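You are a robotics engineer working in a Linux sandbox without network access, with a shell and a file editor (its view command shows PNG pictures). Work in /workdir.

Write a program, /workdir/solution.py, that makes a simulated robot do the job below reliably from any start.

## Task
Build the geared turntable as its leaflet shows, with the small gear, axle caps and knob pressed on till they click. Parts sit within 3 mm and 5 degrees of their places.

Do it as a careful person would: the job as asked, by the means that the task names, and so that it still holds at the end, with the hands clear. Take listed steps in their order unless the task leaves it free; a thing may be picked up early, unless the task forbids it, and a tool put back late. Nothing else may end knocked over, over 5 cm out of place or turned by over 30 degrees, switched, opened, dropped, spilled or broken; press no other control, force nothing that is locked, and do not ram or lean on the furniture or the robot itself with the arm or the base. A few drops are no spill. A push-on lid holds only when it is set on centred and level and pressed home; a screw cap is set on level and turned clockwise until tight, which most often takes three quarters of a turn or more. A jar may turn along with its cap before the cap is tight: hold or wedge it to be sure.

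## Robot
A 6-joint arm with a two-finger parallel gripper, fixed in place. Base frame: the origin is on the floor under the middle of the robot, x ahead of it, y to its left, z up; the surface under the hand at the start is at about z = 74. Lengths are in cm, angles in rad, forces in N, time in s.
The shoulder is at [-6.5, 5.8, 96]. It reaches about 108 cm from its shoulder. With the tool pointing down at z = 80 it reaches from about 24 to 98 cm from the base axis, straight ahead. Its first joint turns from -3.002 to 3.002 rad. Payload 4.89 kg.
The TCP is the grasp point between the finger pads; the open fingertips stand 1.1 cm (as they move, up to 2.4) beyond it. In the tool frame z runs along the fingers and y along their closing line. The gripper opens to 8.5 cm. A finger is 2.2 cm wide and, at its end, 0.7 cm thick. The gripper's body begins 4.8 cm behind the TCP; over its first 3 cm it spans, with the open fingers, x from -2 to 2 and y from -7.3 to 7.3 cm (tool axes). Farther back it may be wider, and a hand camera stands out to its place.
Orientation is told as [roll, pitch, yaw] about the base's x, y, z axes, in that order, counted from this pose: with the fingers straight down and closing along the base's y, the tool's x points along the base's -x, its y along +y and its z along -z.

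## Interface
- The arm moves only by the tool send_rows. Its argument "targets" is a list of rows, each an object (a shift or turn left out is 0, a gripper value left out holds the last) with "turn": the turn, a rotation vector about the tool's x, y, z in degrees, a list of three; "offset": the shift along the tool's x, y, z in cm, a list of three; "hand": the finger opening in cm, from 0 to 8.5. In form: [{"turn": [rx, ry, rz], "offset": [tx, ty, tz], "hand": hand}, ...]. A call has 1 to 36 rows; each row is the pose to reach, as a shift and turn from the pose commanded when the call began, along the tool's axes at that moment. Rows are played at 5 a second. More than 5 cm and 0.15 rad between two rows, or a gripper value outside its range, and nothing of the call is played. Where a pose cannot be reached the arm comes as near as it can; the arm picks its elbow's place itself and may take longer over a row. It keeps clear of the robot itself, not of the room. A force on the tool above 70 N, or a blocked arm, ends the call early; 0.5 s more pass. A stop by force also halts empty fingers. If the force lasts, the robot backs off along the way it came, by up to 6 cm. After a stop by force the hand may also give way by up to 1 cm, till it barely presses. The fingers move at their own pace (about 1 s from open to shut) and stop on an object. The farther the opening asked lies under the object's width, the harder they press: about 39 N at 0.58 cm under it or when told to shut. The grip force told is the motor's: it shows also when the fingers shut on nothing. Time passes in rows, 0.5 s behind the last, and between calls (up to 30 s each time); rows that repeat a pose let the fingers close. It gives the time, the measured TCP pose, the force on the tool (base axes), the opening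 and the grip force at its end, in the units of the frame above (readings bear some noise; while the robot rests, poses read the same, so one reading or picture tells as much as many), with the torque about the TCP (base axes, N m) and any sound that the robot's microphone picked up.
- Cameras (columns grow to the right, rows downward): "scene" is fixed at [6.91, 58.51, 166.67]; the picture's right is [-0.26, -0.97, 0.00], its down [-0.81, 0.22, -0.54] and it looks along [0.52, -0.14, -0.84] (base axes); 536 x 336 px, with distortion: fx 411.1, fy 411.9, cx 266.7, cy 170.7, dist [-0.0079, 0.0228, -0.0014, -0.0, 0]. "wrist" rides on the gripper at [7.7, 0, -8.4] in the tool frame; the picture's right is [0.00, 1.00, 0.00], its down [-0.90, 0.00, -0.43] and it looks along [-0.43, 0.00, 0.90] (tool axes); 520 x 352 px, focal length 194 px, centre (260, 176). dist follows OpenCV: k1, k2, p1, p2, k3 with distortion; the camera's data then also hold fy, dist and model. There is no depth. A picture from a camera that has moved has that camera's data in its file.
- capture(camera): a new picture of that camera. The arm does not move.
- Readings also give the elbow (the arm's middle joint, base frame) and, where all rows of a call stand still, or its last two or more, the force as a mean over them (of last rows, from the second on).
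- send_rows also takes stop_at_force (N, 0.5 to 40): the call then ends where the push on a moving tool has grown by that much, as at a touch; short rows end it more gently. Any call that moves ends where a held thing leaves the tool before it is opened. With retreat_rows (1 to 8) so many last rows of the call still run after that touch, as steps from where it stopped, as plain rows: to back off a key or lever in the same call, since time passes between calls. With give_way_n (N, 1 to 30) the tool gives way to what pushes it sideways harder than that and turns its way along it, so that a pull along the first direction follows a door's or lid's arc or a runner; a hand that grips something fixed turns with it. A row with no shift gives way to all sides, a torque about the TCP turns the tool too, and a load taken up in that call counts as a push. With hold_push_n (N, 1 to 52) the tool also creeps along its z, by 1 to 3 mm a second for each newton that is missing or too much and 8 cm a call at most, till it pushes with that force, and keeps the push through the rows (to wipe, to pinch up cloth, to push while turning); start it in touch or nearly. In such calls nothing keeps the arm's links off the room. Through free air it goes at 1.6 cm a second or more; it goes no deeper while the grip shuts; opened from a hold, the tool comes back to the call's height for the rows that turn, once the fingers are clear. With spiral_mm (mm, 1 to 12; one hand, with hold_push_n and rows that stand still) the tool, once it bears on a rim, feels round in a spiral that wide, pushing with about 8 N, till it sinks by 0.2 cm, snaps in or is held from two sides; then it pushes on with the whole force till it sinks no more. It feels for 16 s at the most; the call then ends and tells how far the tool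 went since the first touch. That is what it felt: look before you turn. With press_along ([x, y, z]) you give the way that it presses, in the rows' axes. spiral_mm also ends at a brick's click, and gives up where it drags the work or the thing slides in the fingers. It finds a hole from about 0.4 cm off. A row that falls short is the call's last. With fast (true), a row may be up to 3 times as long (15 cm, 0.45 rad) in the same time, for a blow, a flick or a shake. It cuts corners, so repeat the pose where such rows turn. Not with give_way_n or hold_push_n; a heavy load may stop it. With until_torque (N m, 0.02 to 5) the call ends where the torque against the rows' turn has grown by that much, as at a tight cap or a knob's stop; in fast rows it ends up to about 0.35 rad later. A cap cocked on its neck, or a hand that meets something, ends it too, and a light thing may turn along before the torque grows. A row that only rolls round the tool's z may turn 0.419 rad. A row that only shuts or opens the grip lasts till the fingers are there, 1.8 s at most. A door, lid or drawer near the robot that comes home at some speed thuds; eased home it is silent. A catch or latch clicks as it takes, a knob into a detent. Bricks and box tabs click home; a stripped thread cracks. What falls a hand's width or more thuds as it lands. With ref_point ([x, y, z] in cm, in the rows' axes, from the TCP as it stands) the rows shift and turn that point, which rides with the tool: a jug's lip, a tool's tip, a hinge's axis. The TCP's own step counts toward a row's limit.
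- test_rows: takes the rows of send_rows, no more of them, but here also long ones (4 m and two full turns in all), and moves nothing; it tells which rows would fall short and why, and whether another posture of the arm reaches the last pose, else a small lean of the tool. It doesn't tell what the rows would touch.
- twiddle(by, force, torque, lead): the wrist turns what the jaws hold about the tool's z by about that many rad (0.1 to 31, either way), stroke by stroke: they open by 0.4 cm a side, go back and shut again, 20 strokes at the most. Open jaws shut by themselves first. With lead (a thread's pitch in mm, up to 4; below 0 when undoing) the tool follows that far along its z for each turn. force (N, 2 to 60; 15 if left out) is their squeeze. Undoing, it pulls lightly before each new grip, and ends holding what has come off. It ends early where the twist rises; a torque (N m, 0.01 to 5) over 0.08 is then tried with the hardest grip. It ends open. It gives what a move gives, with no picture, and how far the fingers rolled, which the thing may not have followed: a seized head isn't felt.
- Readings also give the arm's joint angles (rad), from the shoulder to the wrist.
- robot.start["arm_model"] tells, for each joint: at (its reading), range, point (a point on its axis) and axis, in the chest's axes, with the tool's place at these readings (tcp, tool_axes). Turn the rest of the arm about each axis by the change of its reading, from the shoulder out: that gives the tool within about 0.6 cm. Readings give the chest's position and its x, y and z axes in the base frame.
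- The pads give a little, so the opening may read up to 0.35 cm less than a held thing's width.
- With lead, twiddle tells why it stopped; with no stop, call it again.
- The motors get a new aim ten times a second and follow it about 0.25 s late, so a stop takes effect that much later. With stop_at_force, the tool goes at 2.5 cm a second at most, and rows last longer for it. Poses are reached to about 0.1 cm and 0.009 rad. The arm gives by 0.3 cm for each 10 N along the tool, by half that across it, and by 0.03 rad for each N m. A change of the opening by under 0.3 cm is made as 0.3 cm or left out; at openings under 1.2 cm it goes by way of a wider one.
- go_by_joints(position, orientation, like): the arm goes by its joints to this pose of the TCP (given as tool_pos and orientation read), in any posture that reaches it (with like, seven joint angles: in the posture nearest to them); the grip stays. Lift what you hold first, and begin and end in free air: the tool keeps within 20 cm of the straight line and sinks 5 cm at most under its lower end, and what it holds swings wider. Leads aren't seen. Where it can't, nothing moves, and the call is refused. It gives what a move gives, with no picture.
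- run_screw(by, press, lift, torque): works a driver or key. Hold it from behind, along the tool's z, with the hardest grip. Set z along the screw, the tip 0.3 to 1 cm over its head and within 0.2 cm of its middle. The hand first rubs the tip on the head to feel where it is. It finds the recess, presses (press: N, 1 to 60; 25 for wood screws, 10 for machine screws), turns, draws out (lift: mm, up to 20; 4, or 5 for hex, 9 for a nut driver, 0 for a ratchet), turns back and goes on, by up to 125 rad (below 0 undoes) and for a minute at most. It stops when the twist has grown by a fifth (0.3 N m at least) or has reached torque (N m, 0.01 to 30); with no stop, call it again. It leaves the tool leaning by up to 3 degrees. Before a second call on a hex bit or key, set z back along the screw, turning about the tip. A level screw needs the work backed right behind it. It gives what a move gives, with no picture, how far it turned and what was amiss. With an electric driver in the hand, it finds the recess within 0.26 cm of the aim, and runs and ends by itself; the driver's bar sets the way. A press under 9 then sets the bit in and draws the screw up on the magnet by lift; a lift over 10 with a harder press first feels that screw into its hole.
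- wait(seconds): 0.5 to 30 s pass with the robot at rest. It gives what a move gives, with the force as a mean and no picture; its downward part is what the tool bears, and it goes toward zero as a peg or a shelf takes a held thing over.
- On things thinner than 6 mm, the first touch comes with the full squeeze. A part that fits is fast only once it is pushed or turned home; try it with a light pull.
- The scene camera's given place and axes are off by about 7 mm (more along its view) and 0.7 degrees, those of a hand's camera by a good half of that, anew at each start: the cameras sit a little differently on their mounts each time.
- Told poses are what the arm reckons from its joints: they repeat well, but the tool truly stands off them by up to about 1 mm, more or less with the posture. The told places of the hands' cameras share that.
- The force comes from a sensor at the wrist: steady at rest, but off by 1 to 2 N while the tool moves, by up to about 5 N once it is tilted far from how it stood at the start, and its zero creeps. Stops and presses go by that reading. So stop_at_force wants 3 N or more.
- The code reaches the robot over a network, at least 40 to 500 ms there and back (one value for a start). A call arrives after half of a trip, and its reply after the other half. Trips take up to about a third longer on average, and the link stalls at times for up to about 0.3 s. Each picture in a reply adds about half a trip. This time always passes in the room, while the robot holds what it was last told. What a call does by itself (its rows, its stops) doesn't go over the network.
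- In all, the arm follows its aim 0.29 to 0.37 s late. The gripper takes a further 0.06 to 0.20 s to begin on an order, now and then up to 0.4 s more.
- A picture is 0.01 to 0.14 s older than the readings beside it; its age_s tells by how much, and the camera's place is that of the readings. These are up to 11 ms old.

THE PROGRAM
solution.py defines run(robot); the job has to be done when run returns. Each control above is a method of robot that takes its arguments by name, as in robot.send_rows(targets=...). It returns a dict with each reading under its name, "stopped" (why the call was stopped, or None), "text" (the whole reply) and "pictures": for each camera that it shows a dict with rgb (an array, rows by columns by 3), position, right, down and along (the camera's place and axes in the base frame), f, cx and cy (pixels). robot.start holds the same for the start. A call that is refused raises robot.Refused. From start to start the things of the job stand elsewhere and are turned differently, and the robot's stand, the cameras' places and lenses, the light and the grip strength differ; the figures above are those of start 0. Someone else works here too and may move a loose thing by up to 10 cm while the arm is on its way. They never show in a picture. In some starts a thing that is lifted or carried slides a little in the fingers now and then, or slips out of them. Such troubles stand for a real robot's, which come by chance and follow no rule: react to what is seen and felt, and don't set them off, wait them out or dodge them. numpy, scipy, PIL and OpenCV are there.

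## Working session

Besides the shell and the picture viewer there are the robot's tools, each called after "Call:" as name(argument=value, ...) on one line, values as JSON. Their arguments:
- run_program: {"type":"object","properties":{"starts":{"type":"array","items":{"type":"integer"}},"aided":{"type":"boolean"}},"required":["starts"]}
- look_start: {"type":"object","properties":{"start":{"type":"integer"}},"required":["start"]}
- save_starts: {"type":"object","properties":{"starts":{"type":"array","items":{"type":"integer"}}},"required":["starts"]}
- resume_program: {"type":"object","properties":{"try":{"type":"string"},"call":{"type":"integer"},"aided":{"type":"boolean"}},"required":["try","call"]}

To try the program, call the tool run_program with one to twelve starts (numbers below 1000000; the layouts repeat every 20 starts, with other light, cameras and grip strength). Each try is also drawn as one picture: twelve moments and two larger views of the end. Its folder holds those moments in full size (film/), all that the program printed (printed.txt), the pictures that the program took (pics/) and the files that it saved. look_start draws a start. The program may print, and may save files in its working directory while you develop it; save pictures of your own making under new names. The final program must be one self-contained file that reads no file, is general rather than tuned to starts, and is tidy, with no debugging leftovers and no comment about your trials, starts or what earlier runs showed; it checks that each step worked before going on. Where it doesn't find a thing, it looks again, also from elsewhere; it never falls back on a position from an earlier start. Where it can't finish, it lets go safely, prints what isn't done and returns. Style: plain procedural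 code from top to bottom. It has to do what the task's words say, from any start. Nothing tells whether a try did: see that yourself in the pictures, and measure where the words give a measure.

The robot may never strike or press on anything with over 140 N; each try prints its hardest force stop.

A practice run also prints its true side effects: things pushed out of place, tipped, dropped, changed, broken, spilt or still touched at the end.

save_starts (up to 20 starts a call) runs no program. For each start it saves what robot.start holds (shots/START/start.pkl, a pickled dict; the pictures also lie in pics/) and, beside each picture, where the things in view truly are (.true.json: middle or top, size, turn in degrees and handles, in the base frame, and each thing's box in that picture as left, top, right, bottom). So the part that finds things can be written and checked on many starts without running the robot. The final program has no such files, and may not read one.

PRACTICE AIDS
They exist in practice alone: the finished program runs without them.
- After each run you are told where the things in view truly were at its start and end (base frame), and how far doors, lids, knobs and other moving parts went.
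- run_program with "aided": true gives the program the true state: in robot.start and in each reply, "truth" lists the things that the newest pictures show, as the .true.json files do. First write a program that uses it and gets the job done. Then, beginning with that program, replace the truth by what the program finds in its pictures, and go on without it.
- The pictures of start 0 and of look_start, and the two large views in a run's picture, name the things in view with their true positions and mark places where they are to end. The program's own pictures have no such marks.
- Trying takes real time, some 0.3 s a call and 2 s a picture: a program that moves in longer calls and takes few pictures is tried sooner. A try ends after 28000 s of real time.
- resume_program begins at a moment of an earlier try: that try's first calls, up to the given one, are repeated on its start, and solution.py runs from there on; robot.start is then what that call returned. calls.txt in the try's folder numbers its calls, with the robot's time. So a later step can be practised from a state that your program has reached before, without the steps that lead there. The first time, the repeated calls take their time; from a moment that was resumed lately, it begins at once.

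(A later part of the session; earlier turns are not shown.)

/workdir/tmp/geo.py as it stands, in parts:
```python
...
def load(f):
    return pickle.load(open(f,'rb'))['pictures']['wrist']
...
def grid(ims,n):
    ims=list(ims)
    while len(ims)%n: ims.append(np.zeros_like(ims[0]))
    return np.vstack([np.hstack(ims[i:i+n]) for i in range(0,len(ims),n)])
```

View /workdir/tmp/a.png

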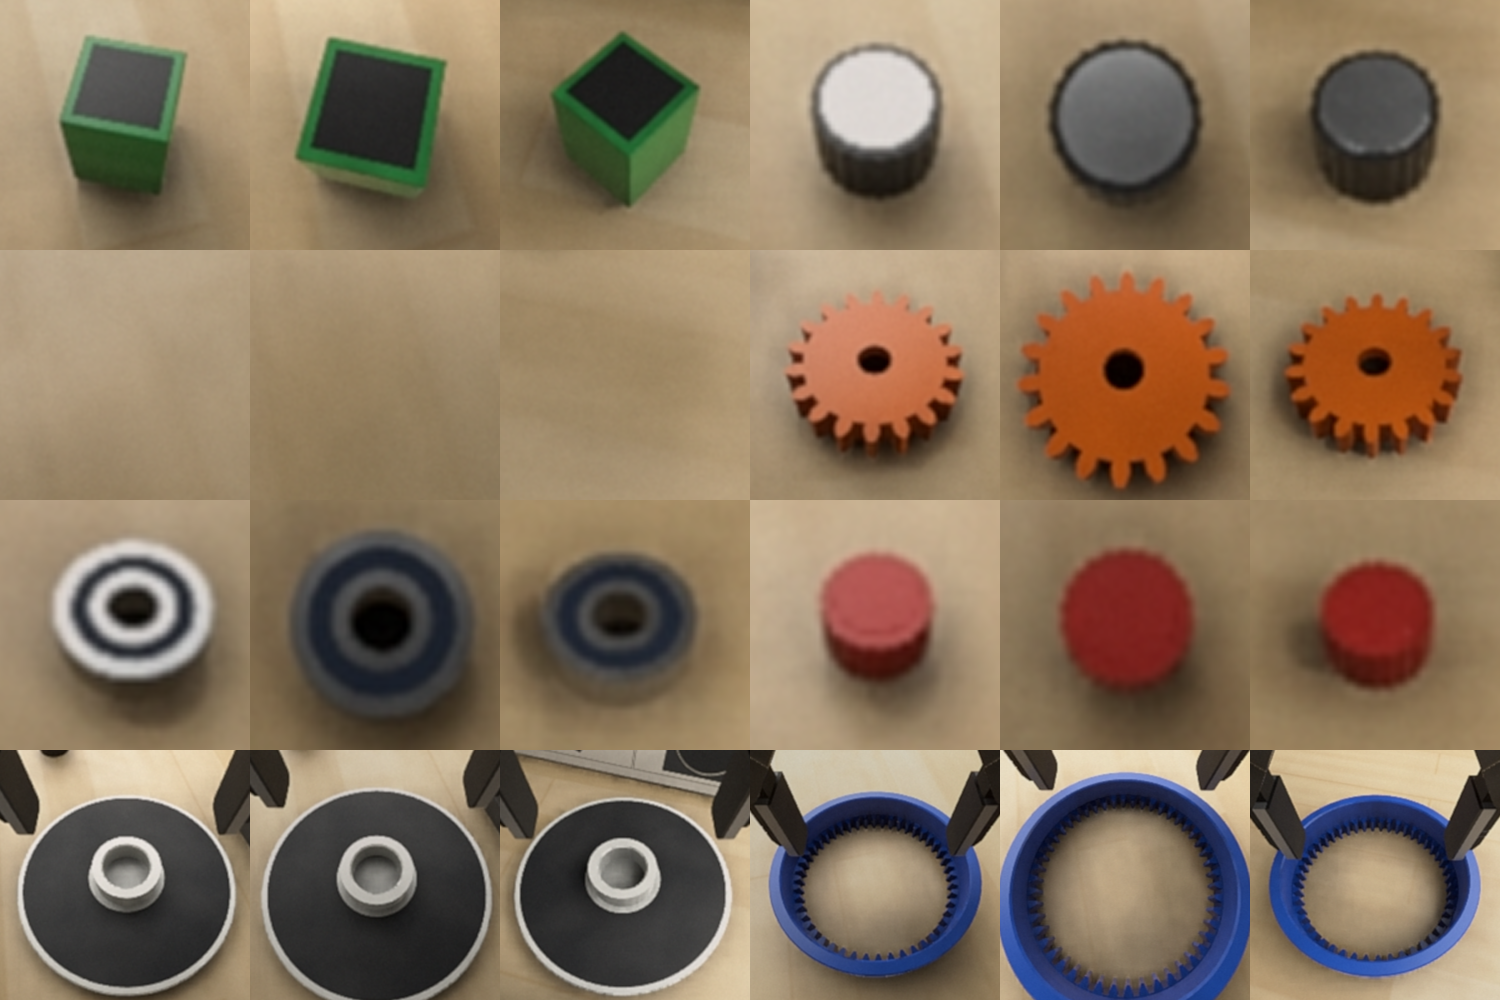

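View /workdir/tmp/b.png

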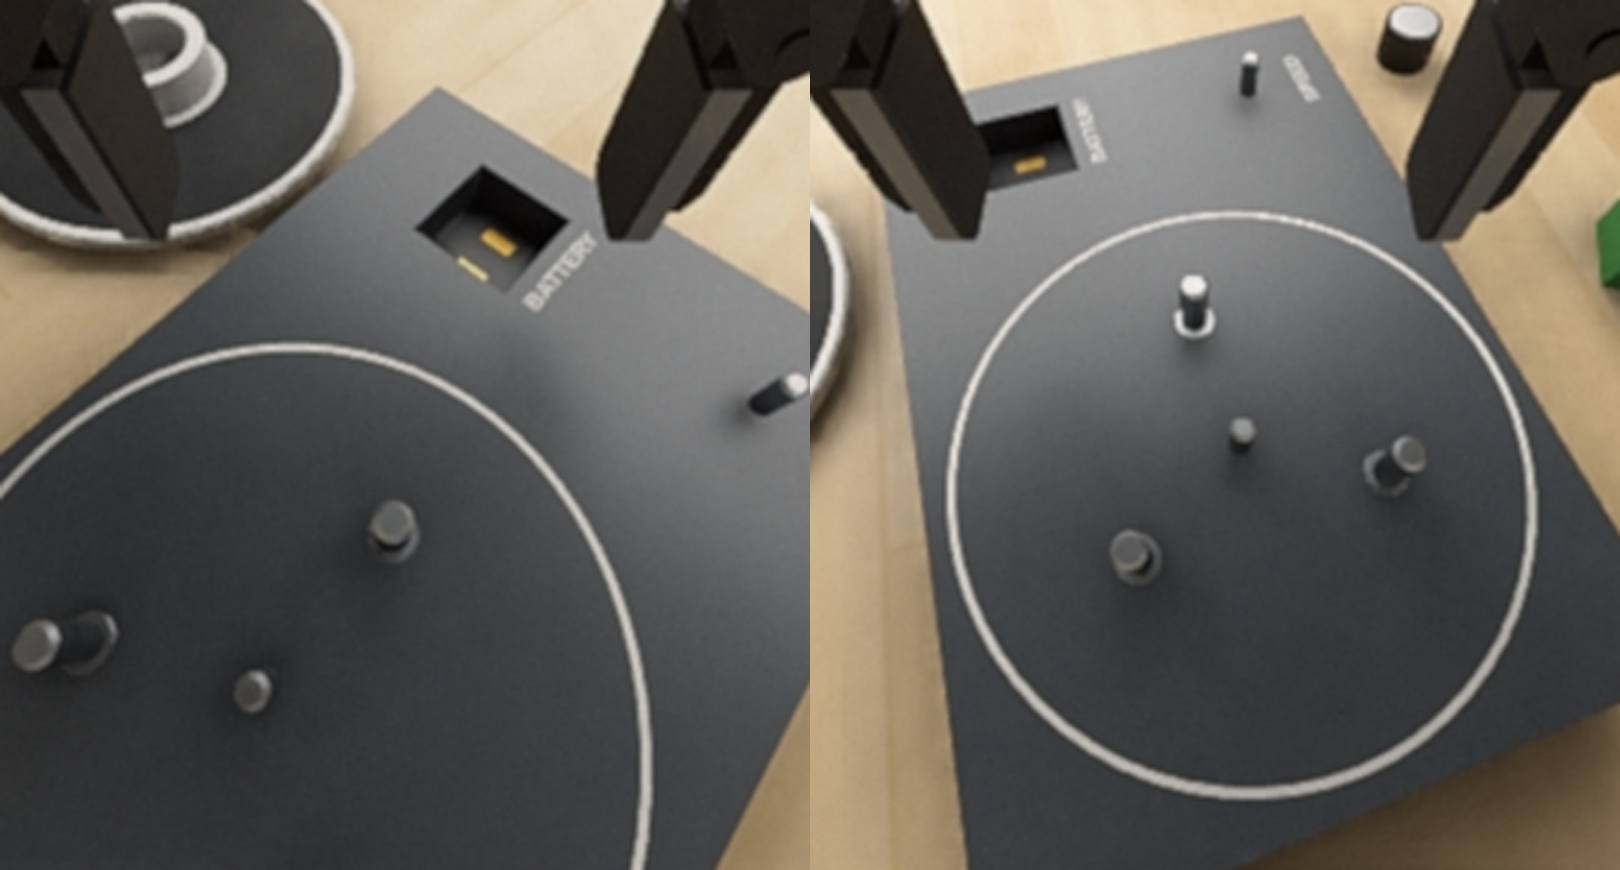

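```bash
cd /workdir; cat > tmp/cal1.py <<'E'
import sys; sys.path.insert(0,'/workdir/tmp')
from geo import *
from scipy.spatial.transform import Rotation as Rot
from scipy.optimize import least_squares
from scipy.ndimage import map_coordinates
ps=[load(f'runs/004_start0/b{k}.pkl') for k in range(18)]
def cam(p,c):
    R=np.stack([p['right'],p['down'],p['along']],1); U,_,V=np.linalg.svd(R); R=U@V
    return p['position']+R@c[:3], R@Rot.from_rotvec(c[3:6]).as_matrix()
def pr(p,c,X):
    o,R=cam(p,c); Y=(X-o)@R
    f=p['f']*(1+c[6])
    return np.stack([Y[...,0]/Y[...,2]*f+p['cx']+c[7],Y[...,1]/Y[...,2]*f+p['cy']+c[8]],-1)
def bp(p,c,uv,z):
    o,R=cam(p,c); f=p['f']*(1+c[6])
    d=np.stack([(uv[:,0]-p['cx']-c[7])/f,(uv[:,1]-p['cy']-c[8])/f,np.ones(len(uv))],1)@R.T
    return o+d*((z-o[2])/d[:,2])[:,None]
def circ_pts(p,c,C,r,w):
    g=p['rgb'].astype(float).mean(2); g=(g/255)**2.2
    a=np.linspace(0,2*np.pi,180,endpoint=False); t=np.arange(-w,w+1e-6,0.02)
    X=np.stack([C[0]+np.outer(np.cos(a),r+t),C[1]+np.outer(np.sin(a),r+t),np.full((180,len(t)),C[2])],-1)
    uv=pr(p,c,X); v=map_coordinates(g,[uv[...,1],uv[...,0]],order=3,cval=np.nan)
    out=[]
    for i in range(180):
        s=v[i]
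        if np.isnan(s).any(): continue
        k=s.argmax()
        if k<15 or k>len(t)-16: continue
        lo=max(s[k-15],s[k+15])
        if s[k]<2*lo or s[k]<0.15: continue
        ww=np.clip(s[k-15:k+16]-lo-0.2*(s[k]-lo),0,None); out.append(ww@uv[i,k-15:k+16]/ww.sum())
    return np.array(out)
if __name__=='__main__':
    c=np.zeros(9); y=np.radians(-42); C=np.array([62.7-3.2*np.cos(y),40-3.2*np.sin(y),77.4]); r=7.3
    for it,w in enumerate((1.3,0.6,0.5)):
        pts=[circ_pts(p,c,C,r,w) for p in ps]
        def res(x):
            return np.concatenate([np.linalg.norm(bp(p,x[:9],u,x[11])[:,:2]-x[9:11],axis=1)-x[12] for p,u in zip(ps,pts)]+[x[6:9]*np.array([100,1,1])*(0.001 if it==2 else 1)])
        s=least_squares(res,np.r_[c,C,r],loss='soft_l1',f_scale=0.02); c=s.x[:9]; C=s.x[9:12]; r=s.x[12]
        print([len(u) for u in pts]); print(np.round(s.x,4),np.median(abs(s.fun)))
    for k,(p,u) in enumerate(zip(ps,pts)):
        f=least_squares(lambda x:np.linalg.norm(bp(p,c,u,x[2])[:,:2]-x[:2],axis=1)-r,C,loss='soft_l1',f_scale=0.01)
        print(k,np.round(f.x-C,3),np.median(abs(f.fun)).round(4))
    np.save('tmp/cal0.npy',s.x)
E
python3 tmp/cal1.py
```

```text
[180, 169, 125, 151, 180, 107, 165, 178, 113, 180, 166, 141, 180, 165, 175, 180, 163, 155]
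[-8.06000e-02  1.38340e+00 -2.66500e+00  1.20000e-03  2.70000e-03
 -3.00000e-04 -1.00000e-04 -3.84500e-01 -2.11400e-01  5.99686e+01
  4.22107e+01  8.08544e+01  7.32180e+00] 0.009548544114531321
[180, 169, 127, 153, 180, 105, 167, 177, 111, 180, 166, 143, 180, 164, 175, 180, 164, 174]
[-8.22000e-02  1.60760e+00 -3.12970e+00  1.10000e-03  2.90000e-03
 -2.00000e-04 -1.00000e-04 -3.56900e-01 -1.55200e-01  5.99701e+01
  4.22110e+01  8.13710e+01  7.32060e+00] 0.00978590857961903
[180, 169, 127, 154, 180, 105, 171, 177, 111, 180, 166, 144, 180, 164, 175, 180, 164, 174]
[-8.32000e-02  1.61210e+00 -3.15230e+00  1.90000e-03  2.30000e-03
 -3.00000e-04 -3.00000e-04 -5.03500e-01 -3.97800e-01  5.99685e+01
  4.22121e+01  8.13939e+01  7.32520e+00] 0.009771133220772832
0 [-0.006 -0.008  0.011] 0.0032
1 [-0.009  0.01   0.005] 0.0038
2 [ 0.024  0.001 -0.022] 0.0034
3 [-0.016 -0.02  -0.02 ] 0.0038
4 [0.009 0.007 0.007] 0.003
5 [0.022 0.008 0.002] 0.0033
6 [-0.011 -0.002 -0.008] 0.004
7 [ 0.004  0.001 -0.013] 0.0037
8 [ 0.016  0.008 -0.017] 0.0031
9 [-0.025  0.002 -0.005] 0.0038
10 [ 0.007 -0.004 -0.009] 0.0046
11 [0.023 0.009 0.017] 0.0034
12 [ 0.004 -0.005 -0.002] 0.0043
13 [ 0.001 -0.006 -0.003] 0.0053
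14 [0.001 0.006 0.013] 0.0039
15 [-0.013 -0.005  0.005] 0.0045
16 [-0.011 -0.011  0.002] 0.0055
17 [0.033 0.028 0.003] 0.0028
```

```bash
cd /workdir; cat > tmp/cal2.py <<'E'
from cal1 import *
x0=np.load('tmp/cal0.npy'); c=x0[:9]; C=x0[9:12]; r=x0[12]
pts=[circ_pts(p,c,C,r,0.5) for p in ps]
def mk(x): return np.r_[x[:6],0,-.5,-.5]
def calib(zt):
    def res(x): return np.concatenate([np.linalg.norm(bp(p,mk(x),u,zt)[:,:2]-x[6:8],axis=1)-x[8] for p,u in zip(ps,pts)])
    s=least_squares(res,np.r_[np.zeros(6),C[:2],r],loss='soft_l1',f_scale=0.02); return s.x
def rect(p,c,C,yaw,hx,hy,res,z):
    xs=np.arange(-hx,hx,res)+res/2; ys=np.arange(hy,-hy,-res)-res/2
    X,Y=np.meshgrid(xs,ys); ca,sa=np.cos(yaw),np.sin(yaw)
    P=np.stack([C[0]+ca*X-sa*Y,C[1]+sa*X+ca*Y,np.full(X.shape,z)],-1)
    uv=pr(p,c,P).astype(np.float32)
    return cv2.remap(p['rgb'][:,:,::-1].astype(np.float32),uv[...,0],uv[...,1],cv2.INTER_CUBIC,borderValue=(np.nan,)*3)
if __name__=='__main__':
    x=calib(77.0); print(x.round(4)); c=mk(x)
    for n,X,h in [('bear',(36.4,58.2),1.0),('pl',(41.3,43.2),2.6),('bat',(50.8,27.8),1.4),('knob',(62.5,21.9),1.0),('plat',(79.9,48.7),4)]:
        q=[load(f'runs/004_start0/{n}{j}.pkl') for j in range(3)]; sc=[]
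        zs=np.arange(73.5,79,0.02)
        for z in zs:
            im=[rect(p,c,X,0,h,h,h/30,z) for p in q]
            im=[(i-np.nanmean(i,(0,1)))/np.nanstd(i) for i in im]
            sc.append(np.nanmean(im[0]*im[2])+np.nanmean(im[1]*im[2]))
        print(n,zs[np.argmax(sc)].round(2),max(sc))
    ims=[rect(p,c,(62.7,40),np.radians(-42),13,9.5,0.02,77.0) for p in ps[::3]]
    m=np.nanmedian(ims,0); cv2.imwrite('tmp/a.png',np.nan_to_num(m).clip(0,255).astype(np.uint8))
E
PYTHONPATH=tmp python3 tmp/cal2.py
```

```text
Traceback (most recent call last):
  File "/workdir/tmp/cal2.py", line 1, in <module>
    from cal1 import *
  File "/workdir/tmp/cal1.py", line 2, in <module>
    from geo import *
  File "/workdir/tmp/geo.py", line 1, in <module>
    import numpy as np, cv2, json, pickle
ModuleNotFoundError: No module named 'cv2'
```

View /workdir/tmp/a.png

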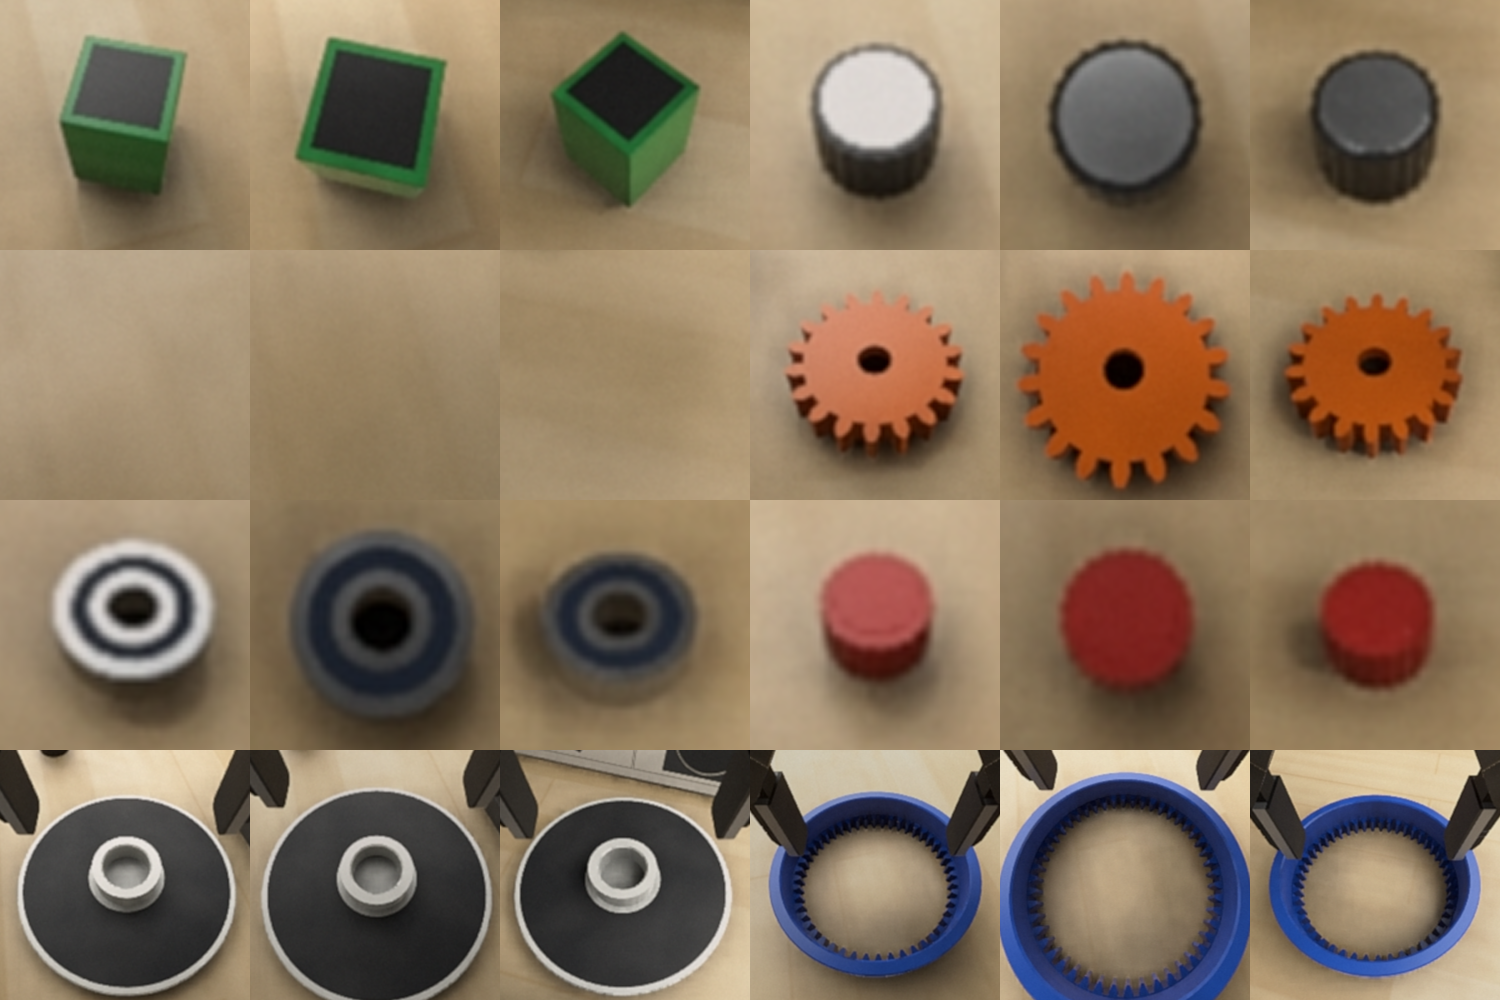

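```bash
cd /workdir; python3 tmp/cal2.py 2>&1 | grep -v Warn
```

```text
[-8.50000e-02 -2.70600e-01  8.17000e-01  2.30000e-03  2.40000e-03
 -4.00000e-04  5.99634e+01  4.22064e+01  7.32430e+00]
bear 74.06 1.3343399
pl 74.42 0.36686724
bat 77.38 1.2525765
knob 75.08 0.7701667
plat 75.86 1.6791517
```

View /workdir/tmp/a.png

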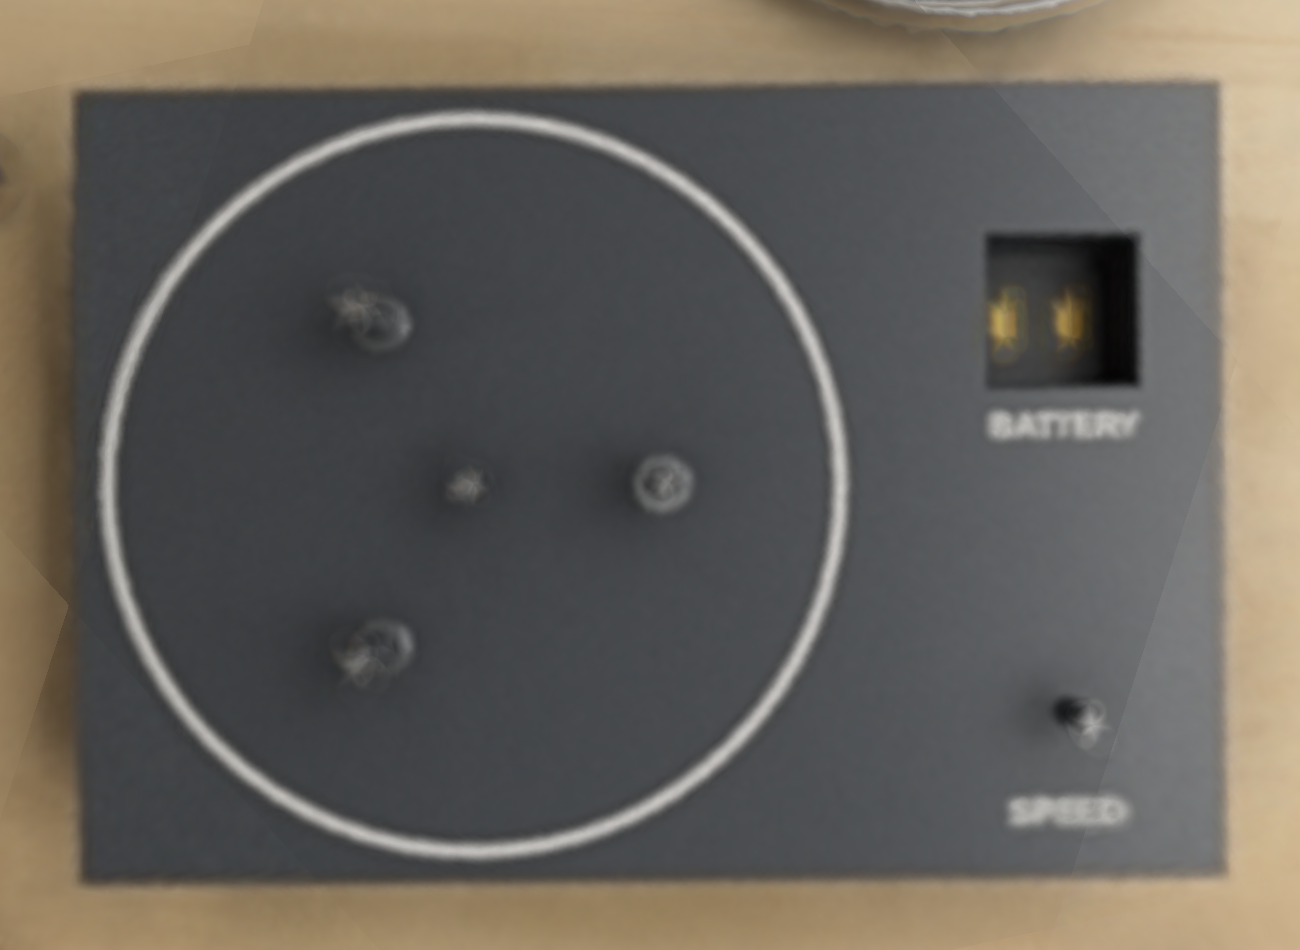

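```bash
cd /workdir; cat > tmp/cal3.py <<'E'
from cal2 import *
import warnings; warnings.simplefilter('ignore')
x=calib(77.6); c=mk(x); print(x.round(4)); C=x[6:8]
np.save('tmp/c0.npy',c)
yaw=np.radians(-42+0.45)
res=0.01
def edges(im,axis,lo,hi,band):
    g=im.mean(2)
    g=g[band[0]:band[1],lo:hi] if axis==0 else g[lo:hi,band[0]:band[1]].T
    pr_=np.nanmean(g,0); d=np.abs(np.diff(pr_)); d=np.nan_to_num(d); k=d.argmax(); w=np.clip(d-0.5*d[k],0,None); w[np.abs(np.arange(len(d))-k)>20]=0
    return lo+1+w@np.arange(len(d))/w.sum()
if __name__=='__main__':
  m=np.nanmedian([rect(p,c,C,yaw,16,9,res,77.6) for p in ps[::3]],0)
  X=lambda v:int((v+16)/res); Y=lambda v:int((9-v)/res)
  for xx in (-7,0,7,14):
    print('y edges at',xx,9-res*edges(m,1,Y(8.5),Y(7.7),(X(xx-.7),X(xx+.7))),9-res*edges(m,1,Y(-7.7),Y(-8.5),(X(xx-.7),X(xx+.7))))
  for yy in (-6,6):
    print('x edges',res*edges(m,0,X(-8.5),X(-7.7),(Y(yy+.7),Y(yy-.7)))-16,res*edges(m,0,X(14.5),X(15.5),(Y(yy+.7),Y(yy-.7)))-16)
  print('bay x',res*edges(m,0,X(9.9),X(10.6),(Y(4.7),Y(4)))-16,res*edges(m,0,X(13),X(13.7),(Y(4.5),Y(2.5)))-16)
  print('bay y',9-res*edges(m,1,Y(5.3),Y(4.6),(X(10.8),X(13))),9-res*edges(m,1,Y(2.2),Y(1.5),(X(10.8),X(13))))
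  rows=[]
  ca,sa=np.cos(yaw),np.sin(yaw)
  for (px,py),zs in [((0,0),(77.6,78.2,78.4,78.6,78.8,79,79.2)),((3.75,0),(77.6,77.7,77.8,79.2,79.4,79.6,79.8)),((-1.875,3.248),(77.6,77.7,77.8,79.2,79.4,79.6,79.8)),((11.8,-4.7),(77.6,78.2,78.4,78.6,78.8,79,79.2))]:
    P=C+[ca*px-sa*py,sa*px+ca*py]
    for z in zs:
        m=np.nanmedian([rect(p,c,P,yaw,1,1,0.01,z) for p in ps],0); m=np.nan_to_num(m*1.8).clip(0,255).astype(np.uint8)
        cv2.drawMarker(m,(100,100),(0,0,255),0,10); cv2.putText(m,str(z),(2,15),0,0.5,(0,255,255)); rows.append(m)
  cv2.imwrite('tmp/a.png',grid(rows,7))
E
python3 tmp/cal3.py
```

```text
[-8.48000e-02 -1.38000e-02  2.74100e-01  2.20000e-03  2.40000e-03
 -4.00000e-04  5.99640e+01  4.22072e+01  7.32460e+00]
y edges at -7 7.946847811340753 -7.964111604915789
y edges at 0 7.955532599455164 -7.972013706610461
y edges at 7 7.967618087943304 -7.980660899280629
y edges at 14 7.966044670910838 -7.994362673072565
x edges -7.9743459678097945 14.994505081893244
x edges -7.98224349730121 14.979380091952294
bay x 10.256519802635935 13.298359985884709
bay y 4.913121266169036 1.8472696420665011
```

View /workdir/tmp/a.png

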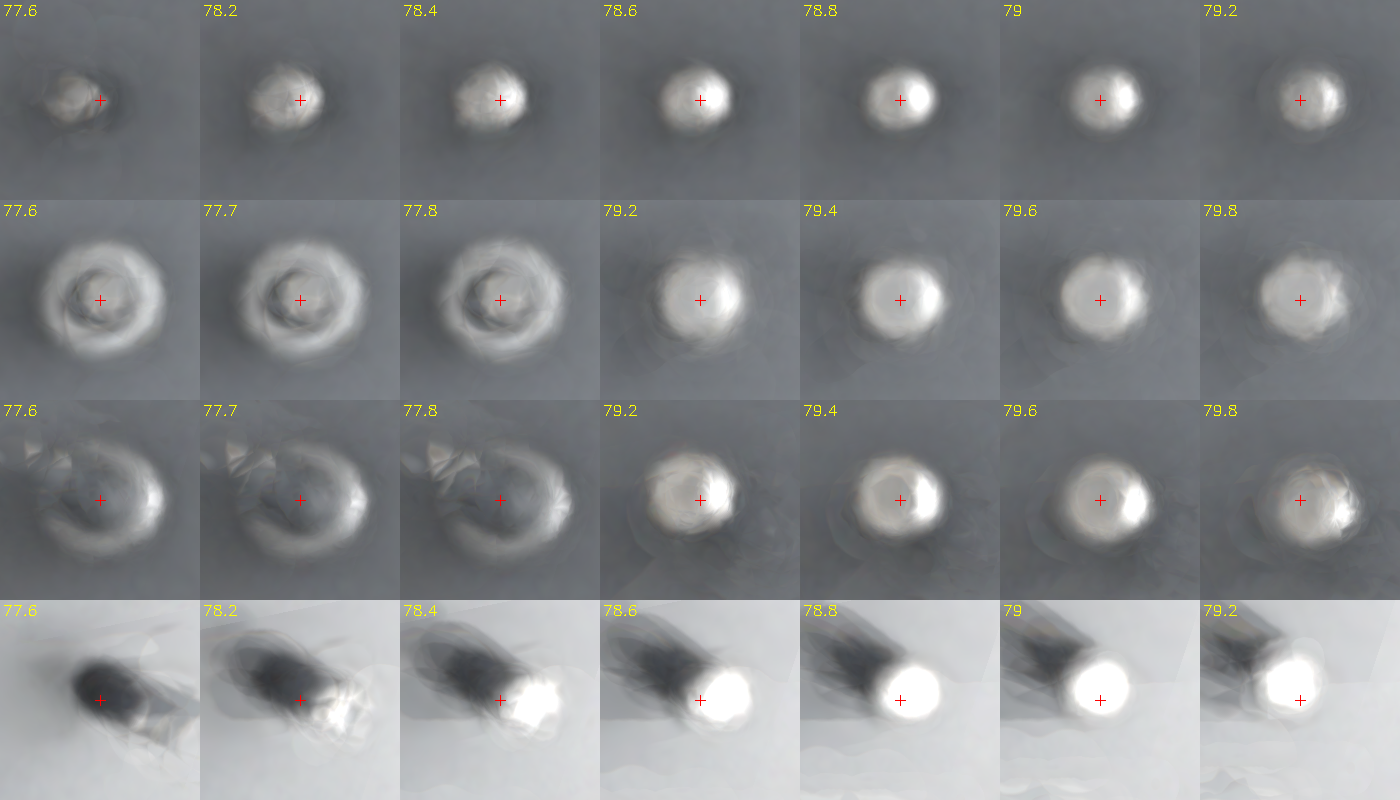

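```bash
cd /workdir
cat > tmp/lib1.py <<'E'
import numpy as np, cv2, pickle
from scipy.spatial.transform import Rotation as Rot
R0=np.diag([-1.,1,-1])
S={}
def ori(roll=0,pitch=0,yaw=0): return Rot.from_euler('xyz',[roll,pitch,yaw]).as_matrix()@R0
def note(r):
    S['p']=np.array(r['tool_pos'],float); S['R']=ori(*r['orientation']); S['last']=r; return r
def init(robot):
    S['r']=robot; note(robot.start)
def go(p=None,Q=None,hand=None,step=4.0,hold=0,**kw):
    p=S['p'] if p is None else np.array(p,float); Q=S['R'] if Q is None else Q
    d=S['R'].T@(p-S['p']); rv=Rot.from_matrix(S['R'].T@Q).as_rotvec()
    n=min(36-hold,max(1,int(np.ceil(max(np.linalg.norm(d)/step,np.linalg.norm(rv)/0.13)))))
    T=[{'offset':(d*min(i/n,1)).tolist(),'turn':np.degrees(rv*min(i/n,1)).tolist()} for i in range(1,n+1+hold)]
    if hand is not None:
        for t in T: t['hand']=hand
    return note(S['r'].send_rows(targets=T,**kw))
def brief(tag,r):
    skip=('t','tool_pos','orientation','force','wrist_torque','grip_width','grip_force','joint angles','elbow',"joints allow a turn about the tool's z of",'chest position','chest axes','truth','pictures','text')
    print(tag,r['t'],r['tool_pos'],r['orientation'],'F',r['force'],'T',r['wrist_torque'],'w',r['grip_width'],r['grip_force'],{k:v for k,v in r.items() if k not in skip and v})
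def snap(name,cam='wrist'):
    r=S['r'].capture(camera=cam)
    pickle.dump(r,open(f'{name}.pkl','wb'))
    return r
E
cat tmp/lib1.py > solution.py; cat >> solution.py <<'E'
C=np.array([59.964,42.207]); YAW=np.radians(-41.58)
def onbase(x,y): return C+[x*np.cos(YAW)-y*np.sin(YAW),x*np.sin(YAW)+y*np.cos(YAW)]
def run(robot):
    init(robot)
    r=robot.test_rows(targets=[{'offset':[-40,0,0]},{'offset':[-85,0,20]}]); print(r)
    go([26,60,90],ori(0,0,1)); go([26,60,79],ori(0,0,1))
    for h in (8.5,7,6,5,4,3,2,1,0):
        brief('hand',go(hand=h)); snap(f'hand{h}')
        brief('touch',go([26,60,74.5],ori(0,0,1),step=0.15,stop_at_force=3))
        brief('wait',note(robot.wait(seconds=0.5)))
        brief('up',go(S['p']+[0,0,1.5]))
    go([26,60,85],hand=5)
    Q=ori(0,0,YAW+np.pi/2)
    go([62.5,21.9,85],Q);go([62.5,21.9,80],Q); snap('k0'); brief('down',go([62.5,21.9,77.0],Q))
    brief('grip',go(hand=1.8)); snap('k1')
    go([62.5,21.9,83],Q); snap('k2')
    x,y=onbase(11.8,-4.6)
    brief('over',go([x,y,83.5],Q)); snap('k3')
    brief('over',go([x,y,82.5],Q)); snap('k4')
    brief('touch',go([x,y,80],Q,step=0.1,stop_at_force=4)); snap('k5')
    brief('wait',note(robot.wait(seconds=0.5)))
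    for f in (10,20,30,40):
        r=go(hold=6,hold_push_n=f); brief('push',r)
    print(r['text']); snap('k6')
    brief('open',go(hand=5)); go(S['p']+[0,0,4]); snap('k7')
E
```

```text
(no output)
```

Call:
run_program(starts=[0], aided=true)

```text
start 0: the program ran to its end; ended at 107 s after 72 calls; force stops 0; side effects: none; picture: runs/005_start0/film.png
truly, at the start (base frame, cm): turntable base middle [62.7, 40.0, 76.8], turned -42.0 degrees; battery middle [50.8, 27.8, 76.0], turned -162.0 degrees; axle bearing middle [36.4, 58.2, 74.3], turned -94.0 degrees; planet gear middle [63.7, 69.5, 74.5], turned -37.0 degrees; axle bearing middle [55.6, 56.3, 74.3], turned 27.0 degrees; planet gear middle [45.0, 66.2, 74.5], turned -72.0 degrees; axle bearing middle [50.6, 75.1, 74.3], turned -136.0 degrees; planet gear middle [41.3, 43.2, 74.5], turned 168.0 degrees; ring gear middle [90.1, 11.0, 75.5], turned -103.0 degrees; platter middle [79.9, 48.7, 75.3], turned -48.0 degrees; model rocket middle [93.3, 39.5, 78.2], turned -84.0 degrees; axle cap middle [67.8, 63.2, 74.5], turned -83.0 degrees; axle cap middle [39.0, 35.7, 74.5], turned -139.0 degrees; axle cap middle [40.4, 62.1, 74.5], turned -103.0 degrees; small gear middle [30.6, 47.2, 75.0], turned 75.0 degrees; speed knob middle [62.5, 21.9, 74.9], turned -42.0 degrees
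truly, at the end (base frame, cm): turntable base middle [62.7, 40.0, 76.8], turned -42.0 degrees; battery middle [50.8, 27.8, 76.0], turned -162.0 degrees; axle bearing middle [36.4, 58.2, 74.3], turned -94.0 degrees; planet gear middle [63.7, 69.5, 74.5], turned -37.0 degrees; axle bearing middle [55.6, 56.3, 74.3], turned 27.0 degrees; planet gear middle [45.0, 66.2, 74.5], turned -72.0 degrees; axle bearing middle [50.6, 75.1, 74.3], turned -136.0 degrees; planet gear middle [41.3, 43.2, 74.5], turned 168.0 degrees; ring gear middle [90.1, 11.0, 75.5], turned -103.0 degrees; platter middle [79.9, 48.7, 75.3], turned -48.0 degrees; model rocket middle [93.3, 39.5, 78.2], turned -84.0 degrees; axle cap middle [67.8, 63.2, 74.5], turned -83.0 degrees; axle cap middle [39.0, 35.7, 74.5], turned -139.0 degrees; axle cap middle [40.4, 62.1, 74.5], turned -103.0 degrees; small gear middle [30.6, 47.2, 75.0], turned 75.0 degrees; speed knob middle [65.8, 31.0, 78.6], turned -41.0 degrees
1.6 [25.95, 60.0, 76.41] [0.004, 0.0, 1.0] F [0.5, 0.4, 0.7] T [-0.05, 0.08, 0.01] w 0.0 28.3 {'mean force': [0.63, 0.27, 0.85]}
up 72.8 [25.91, 60.0, 77.91] [0.004, 0.0, 1.0] F [0.8, -0.3, -0.6] T [0.06, 0.11, -0.01] w 0.0 28.5 {}
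down 80.7 [62.55, 21.97, 77.01] [0.002, 0.005, 0.841] F [0.5, 0.0, 0.3] T [-0.01, 0.09, 0.02] w 5.08 0.1 {}
grip 83.4 [62.54, 21.98, 76.99] [0.002, 0.005, 0.841] F [0.6, 0.0, 0.5] T [0.01, 0.09, 0.02] w 2.4 33.9 {'mean force': [0.52, -0.02, 0.39]}
over 87.0 [65.72, 30.9, 83.47] [-0.004, 0.0, 0.845] F [0.4, -0.6, -0.3] T [0.11, 0.03, 0.02] w 2.4 34.1 {}
over 88.5 [65.75, 30.97, 82.46] [0.005, 0.003, 0.845] F [0.6, 0.3, 0.6] T [-0.04, 0.09, -0.01] w 2.4 33.4 {}
touch 91.9 [65.81, 31.03, 81.85] [0.005, 0.003, 0.845] F [1.8, 1.0, 0.6] T [-0.03, 0.12, 0.02] w 2.4 33.3 {'stopped': "stopped in row 11: the force on the tool changed by as much as was asked; the commanded pose now lies on the row's line, as far along as the tool got", 'stopped in row 11': "the force on the tool changed by as much as was asked; the commanded pose now lies on the row's line, as far along as the tool got"}
wait 93.5 [65.79, 30.98, 81.9] [0.007, 0.001, 0.845] F [1.4, 2.7, 1.5] T [0.02, 0.09, 0.02] w 2.4 33.6 {'mean force': [1.52, 2.05, 0.95]}
push 95.9 [65.84, 31.01, 81.84] [0.007, -0.001, 0.845] F [0.0, 3.2, 8.8] T [0.1, 0.19, 0.01] w 2.4 33.4 {'mean force': [-0.03, 2.88, 8.28]}
push 98.2 [65.84, 31.01, 81.83] [0.009, -0.002, 0.846] F [-3.3, 2.6, 19.5] T [0.07, 0.23, 0.03] w 2.4 33.6 {'mean force': [-2.78, 2.49, 18.3]}
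push 100.6 [65.84, 31.06, 80.51] [0.005, -0.002, 0.845] F [-5.2, 2.4, 27.5] T [-0.04, 0.23, 0.01] w 2.4 34.3 {'mean force': [-3.63, 2.38, 20.8], 'heard': 'snap'}
push 103.0 [65.88, 31.08, 80.03] [0.002, -0.001, 0.845] F [-5.8, 4.6, 39.8] T [-0.84, -0.21, 0.03] w 2.4 33.3 {'mean force': [-5.24, 2.5, 34.79], 'heard': 'pop'}
t: 103.0
tool_pos: [65.88, 31.08, 80.03]
orientation: [0.002, -0.001, 0.845]
force: [-5.8, 4.6, 39.8]
mean force: [-5.24, 2.5, 34.79]
wrist_torque: [-0.84, -0.21, 0.03]
grip_width: 2.4
grip_force: 33.3
joint angles: [0.278, 0.665, 0.0, 1.606, 2.271, 1.569, -0.567]
elbow: [30.98, 7.9, 129.4]
joints allow a turn about the tool's z of: [3.491, -2.443]
chest position: [-0.1, 0.01, 96.01]
chest axes: [[1.0, 0.0, 0.0012], [0.0, 1.0, 0.0002], [-0.0012, -0.0002, 1.0]]
heard: pop
open 105.7 [65.89, 31.09, 80.02] [0.0, 0.002, 0.844] F [0.6, -0.8, -0.3] T [0.11, 0.08, 0.0] w 4.99 0.0 {'mean force': [0.45, -0.7, -0.13], 'heard': 'snap'}
```

```bash
cd /workdir/runs/005_start0; head -38 printed.txt | cut -c1-330 | grep -v "^up\|^hand" | sed 's/{.stopped.*//' ; head -1 printed.txt; grep ^hand printed.txt | cut -c1-150; python3 -c "
import sys; sys.path.insert(0,'/workdir/tmp')
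from geo import *
ims=[cv2.resize(load(f'k{i}.pkl')['rgb'][::-1,::-1,::-1][90:220,195:325],None,fx=3,fy=3,interpolation=cv2.INTER_CUBIC) for i in range(8)]
cv2.imwrite('/workdir/tmp/a.png',grid(ims,4))
"
```

```text
touch 12.5 [25.96, 60.03, 75.1] [0.002, 0.0, 1.0] F [1.1, 1.3, 0.3] T [-0.19, 0.14, 0.01] w 8.51 0.3 
wait 13.7 [25.96, 60.03, 75.11] [0.004, 0.0, 1.0] F [1.0, 1.0, 0.0] T [-0.16, 0.14, 0.01] w 8.51 0.5 {'mean force': [0.88, 1.02, 0.01]}
touch 19.4 [25.95, 60.05, 75.65] [0.004, 0.0, 1.0] F [0.8, 0.2, 0.4] T [-0.03, 0.1, 0.02] w 7.04 0.2 
wait 20.6 [25.95, 60.05, 75.66] [0.004, 0.0, 1.0] F [0.7, 0.1, 0.4] T [-0.01, 0.11, 0.01] w 7.04 0.0 {'mean force': [0.72, 0.13, 0.27]}
touch 26.4 [25.96, 60.03, 75.92] [0.002, 0.0, 1.0] F [0.8, 0.8, 1.3] T [-0.1, 0.09, 0.01] w 6.05 0.1 
wait 27.6 [25.96, 60.03, 75.92] [0.004, 0.0, 1.0] F [0.8, 0.5, 0.8] T [-0.08, 0.11, 0.01] w 6.05 0.1 {'mean force': [0.77, 0.69, 0.76]}
touch 33.6 [26.05, 60.0, 76.1] [0.004, 0.0, 1.0] F [0.3, 0.4, 0.9] T [-0.02, 0.02, 0.02] w 5.04 0.1 
wait 34.8 [26.05, 60.0, 76.11] [0.004, 0.0, 1.0] F [0.4, 0.1, 0.6] T [-0.02, 0.05, 0.02] w 5.04 0.2 {'mean force': [0.32, 0.16, 0.56]}
touch 40.7 [25.95, 60.03, 76.28] [0.003, 0.0, 1.0] F [1.1, 0.6, 1.4] T [-0.07, 0.1, 0.03] w 4.05 0.2 
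wait 42.0 [25.95, 60.03, 76.28] [0.003, 0.0, 1.0] F [0.7, 0.4, 1.1] T [-0.05, 0.1, 0.02] w 4.05 0.1 {'mean force': [0.85, 0.44, 1.08]}
touch 47.9 [26.02, 59.97, 76.38] [0.003, 0.0, 1.0] F [1.1, 0.3, 0.7] T [0.02, 0.15, 0.02] w 3.04 0.1 
wait 49.2 [26.03, 59.96, 76.38] [0.003, 0.0, 1.0] F [0.9, -0.1, 0.4] T [0.02, 0.15, 0.03] w 3.04 0.1 {'mean force': [1.0, -0.02, 0.46]}
touch 55.6 [26.03, 60.01, 76.42] [0.003, 0.0, 1.0] F [0.0, 0.7, -0.1] T [-0.05, -0.01, 0.01] w 2.05 0.1 
wait 56.8 [26.03, 60.01, 76.42] [0.003, 0.0, 1.0] F [0.1, 0.4, -0.3] T [-0.04, 0.03, 0.01] w 2.05 0.0 {'mean force': [-0.04, 0.38, -0.12]}
touch 62.9 [26.0, 59.94, 76.45] [0.004, 0.0, 1.0] F [1.0, 0.2, 0.3] T [-0.03, 0.14, 0.02] w 1.03 0.1 
wait 64.2 [26.0, 59.94, 76.45] [0.004, 0.0, 1.0] F [1.2, 0.1, 0.2] T [-0.02, 0.18, 0.02] w 1.03 0.1 {'mean force': [0.93, 0.19, 0.18]}
touch 70.4 [25.95, 60.0, 76.41] [0.004, 0.0, 1.0] F [0.6, 0.5, 1.0] T [-0.05, 0.07, 0.01] w 0.0 28.2 
wait 71.6 [25.95, 60.0, 76.41] [0.004, 0.0, 1.0] F [0.5, 0.4, 0.7] T [-0.05, 0.08, 0.01] w 0.0 28.3 {'mean force': [0.63, 0.27, 0.85]}
down 80.7 [62.55, 21.97, 77.01] [0.002, 0.005, 0.841] F [0.5, 0.0, 0.3] T [-0.01, 0.09, 0.02] w 5.08 0.1 {}
{'stopped': None, 'text': 'would fall short: row 2 (row 2: joint 3 at its end (1 is at the shoulder); short by 11.8 cm and 0.0 rad; no clear posture reaches the last pose from here)', 'would fall short': 'row 2 (row 2: joint 3 at its end (1 is at the shoulder); short by 11.8 cm and 0.0 rad; no clear posture reaches the last pose from here)', 'truth': [{'name': 'turntable base', 'centre': [62.7, 40.0, 76.8], 'size': [23.0, 16.0, 5.6], 'yaw': -42.0, 'tilt': 0, 'foot_top_z': [74.0, 79.6]}, {'name': 'battery', 'centre': [50.8, 27.8, 76.0], 'size': [3.0, 3.0, 4.0], 'yaw': -162.0, 'tilt': 0, 'foot_top_z':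 [74.0, 78.0]}, {'name': 'axle bearing', 'centre': [36.4, 58.2, 74.3], 'size': [2.2, 2.2, 0.7], 'yaw': -94.0, 'tilt': 0, 'foot_top_z': [74.0, 74.7]}, {'name': 'planet gear', 'centre': [63.7, 69.5, 74.5], 'size': [4.8, 4.9, 1.1], 'yaw': -37.0, 'tilt': 0, 'foot_top_z': [74.0, 75.1]}, {'name': 'axle bearing', 'centre': [55.6, 56.3, 74.3], 'size': [2.2, 2.2, 0.7], 'yaw': 27.0, 'tilt': 0, 'foot_top_z': [74.0, 74.7]}, {'name': 'planet gear', 'centre': [45.0, 66.2, 74.5], 'size': [4.8, 4.9, 1.1], 'yaw': -72.0, 'tilt': 0, 'foot_top_z': [74.0, 75.1]}, {'name': 'axle bearing', 'centre': [50.6, 75.1, 74.3], 'size': [2.2, 2.2, 0.7], 'yaw': -136.0, 'tilt': 0, 'foot_top_z': [74.0, 74.7]}, {'name': 'planet gear', 'centre': [41.3, 43.2, 74.5], 'size': [4.8, 4.9, 1.1], 'yaw': 168.0, 'tilt': 0, 'foot_top_z': [74.0, 75.1]}, {'name': 'ring gear', 'centre': [90.1, 11.0, 75.5], 'size': [14.4, 14.4, 3.0], 'yaw': -103.0, 'tilt': 0, 'foot_top_z': [74.0, 77.0]}, {'name': 'platter', 'centre': [79.9, 48.7, 75.3], 'size': [15.0, 15.0, 2.6], 'yaw': -48.0, 'tilt': 0, 'foot_top_z': [74.0, 76.6]}, {'name': 'model rocket', 'centre': [93.3, 39.5, 78.2], 'size': [3.0, 3.0, 8.5], 'yaw': -84.0, 'tilt': 0, 'foot_top_z': [74.0, 82.5]}, {'name': 'axle cap', 'centre': [67.8, 63.2, 74.5], 'size': [1.6, 1.6, 1.0], 'yaw': -83.0, 'tilt': 0, 'foot_top_z': [74.0, 75.0]}, {'name': 'axle cap', 'centre': [39.0, 35.7, 74.5], 'size': [1.6, 1.6, 1.0], 'yaw': -139.0, 'tilt': 0, 'foot_top_z': [74.0, 75.0]}, {'name': 'axle cap', 'centre': [40.4, 62.1, 74.5], 'size': [1.6, 1.6, 1.0], 'yaw': -103.0, 'tilt': 0, 'foot_top_z': [74.0, 75.0]}, {'name': 'small gear', 'centre': [30.6, 47.2, 75.0], 'size': [3.4, 3.4, 2.1], 'yaw': 75.0, 'tilt': 0, 'foot_top_z': [74.0, 76.1]}, {'name': 'speed knob', 'centre': [62.5, 21.9, 74.9], 'size': [2.4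, 2.4, 1.8], 'yaw': -42.0, 'tilt': 0, 'foot_top_z': [74.0, 75.8]}], 'pictures': {}}
hand 5.4 [26.01, 59.97, 79.0] [0.004, 0.0, 1.0] F [0.4, 0.1, 0.0] T [-0.02, 0.07, 0.01] w 8.51 0.1 {'mean force': [0.47, 0.01, 0.17]}
hand 16.4 [25.97, 60.05, 76.62] [0.004, 0.0, 1.0] F [0.1, -0.5, -0.2] T [0.08, 0.03, 0.0] w 7.04 0.1 {'mean force': [0.14, -0.41, -0.35]}
hand 23.1 [25.93, 60.04, 77.18] [-0.005, -0.004, 1.0] F [0.5, -0.4, 0.1] T [0.06, 0.08, -0.02] w 6.05 0.0 {'mean force': [0.62, -0.52, 0.09]}
hand 30.1 [25.95, 60.03, 77.39] [0.004, 0.0, 1.0] F [0.7, -0.3, -0.4] T [0.03, 0.11, 0.0] w 5.04 0.0 {'mean force': [0.85, -0.3, -0.39]}
hand 37.4 [26.03, 59.98, 77.59] [-0.005, -0.002, 1.0] F [0.1, 0.2, -0.1] T [-0.03, 0.02, 0.0] w 4.05 0.0 {'mean force': [0.2, 0.11, -0.19]}
hand 44.5 [25.95, 60.02, 77.77] [0.003, 0.0, 1.0] F [1.2, 0.5, -0.3] T [-0.06, 0.18, -0.01] w 3.04 0.0 {'mean force': [1.06, 0.43, -0.27]}
hand 51.9 [26.03, 60.05, 77.84] [0.003, 0.0, 1.0] F [0.2, 0.3, 0.2] T [-0.02, 0.03, -0.01] w 2.05 0.1 {'mean force': [0.18, 0.25, 0.07]}
hand 59.3 [26.02, 60.01, 77.9] [-0.005, -0.002, 1.0] F [1.3, 0.6, 0.3] T [-0.09, 0.19, 0.0] w 1.03 0.1 {'mean force': [1.09, 0.36, 0.03]}
hand 66.7 [26.02, 59.98, 77.91] [0.004, 0.0, 1.0] F [1.6, 0.6, -0.3] T [-0.08, 0.25, 0.0] w 0.0 28.2 {'mean force': [1.56, 0.51, -0.29]}
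```

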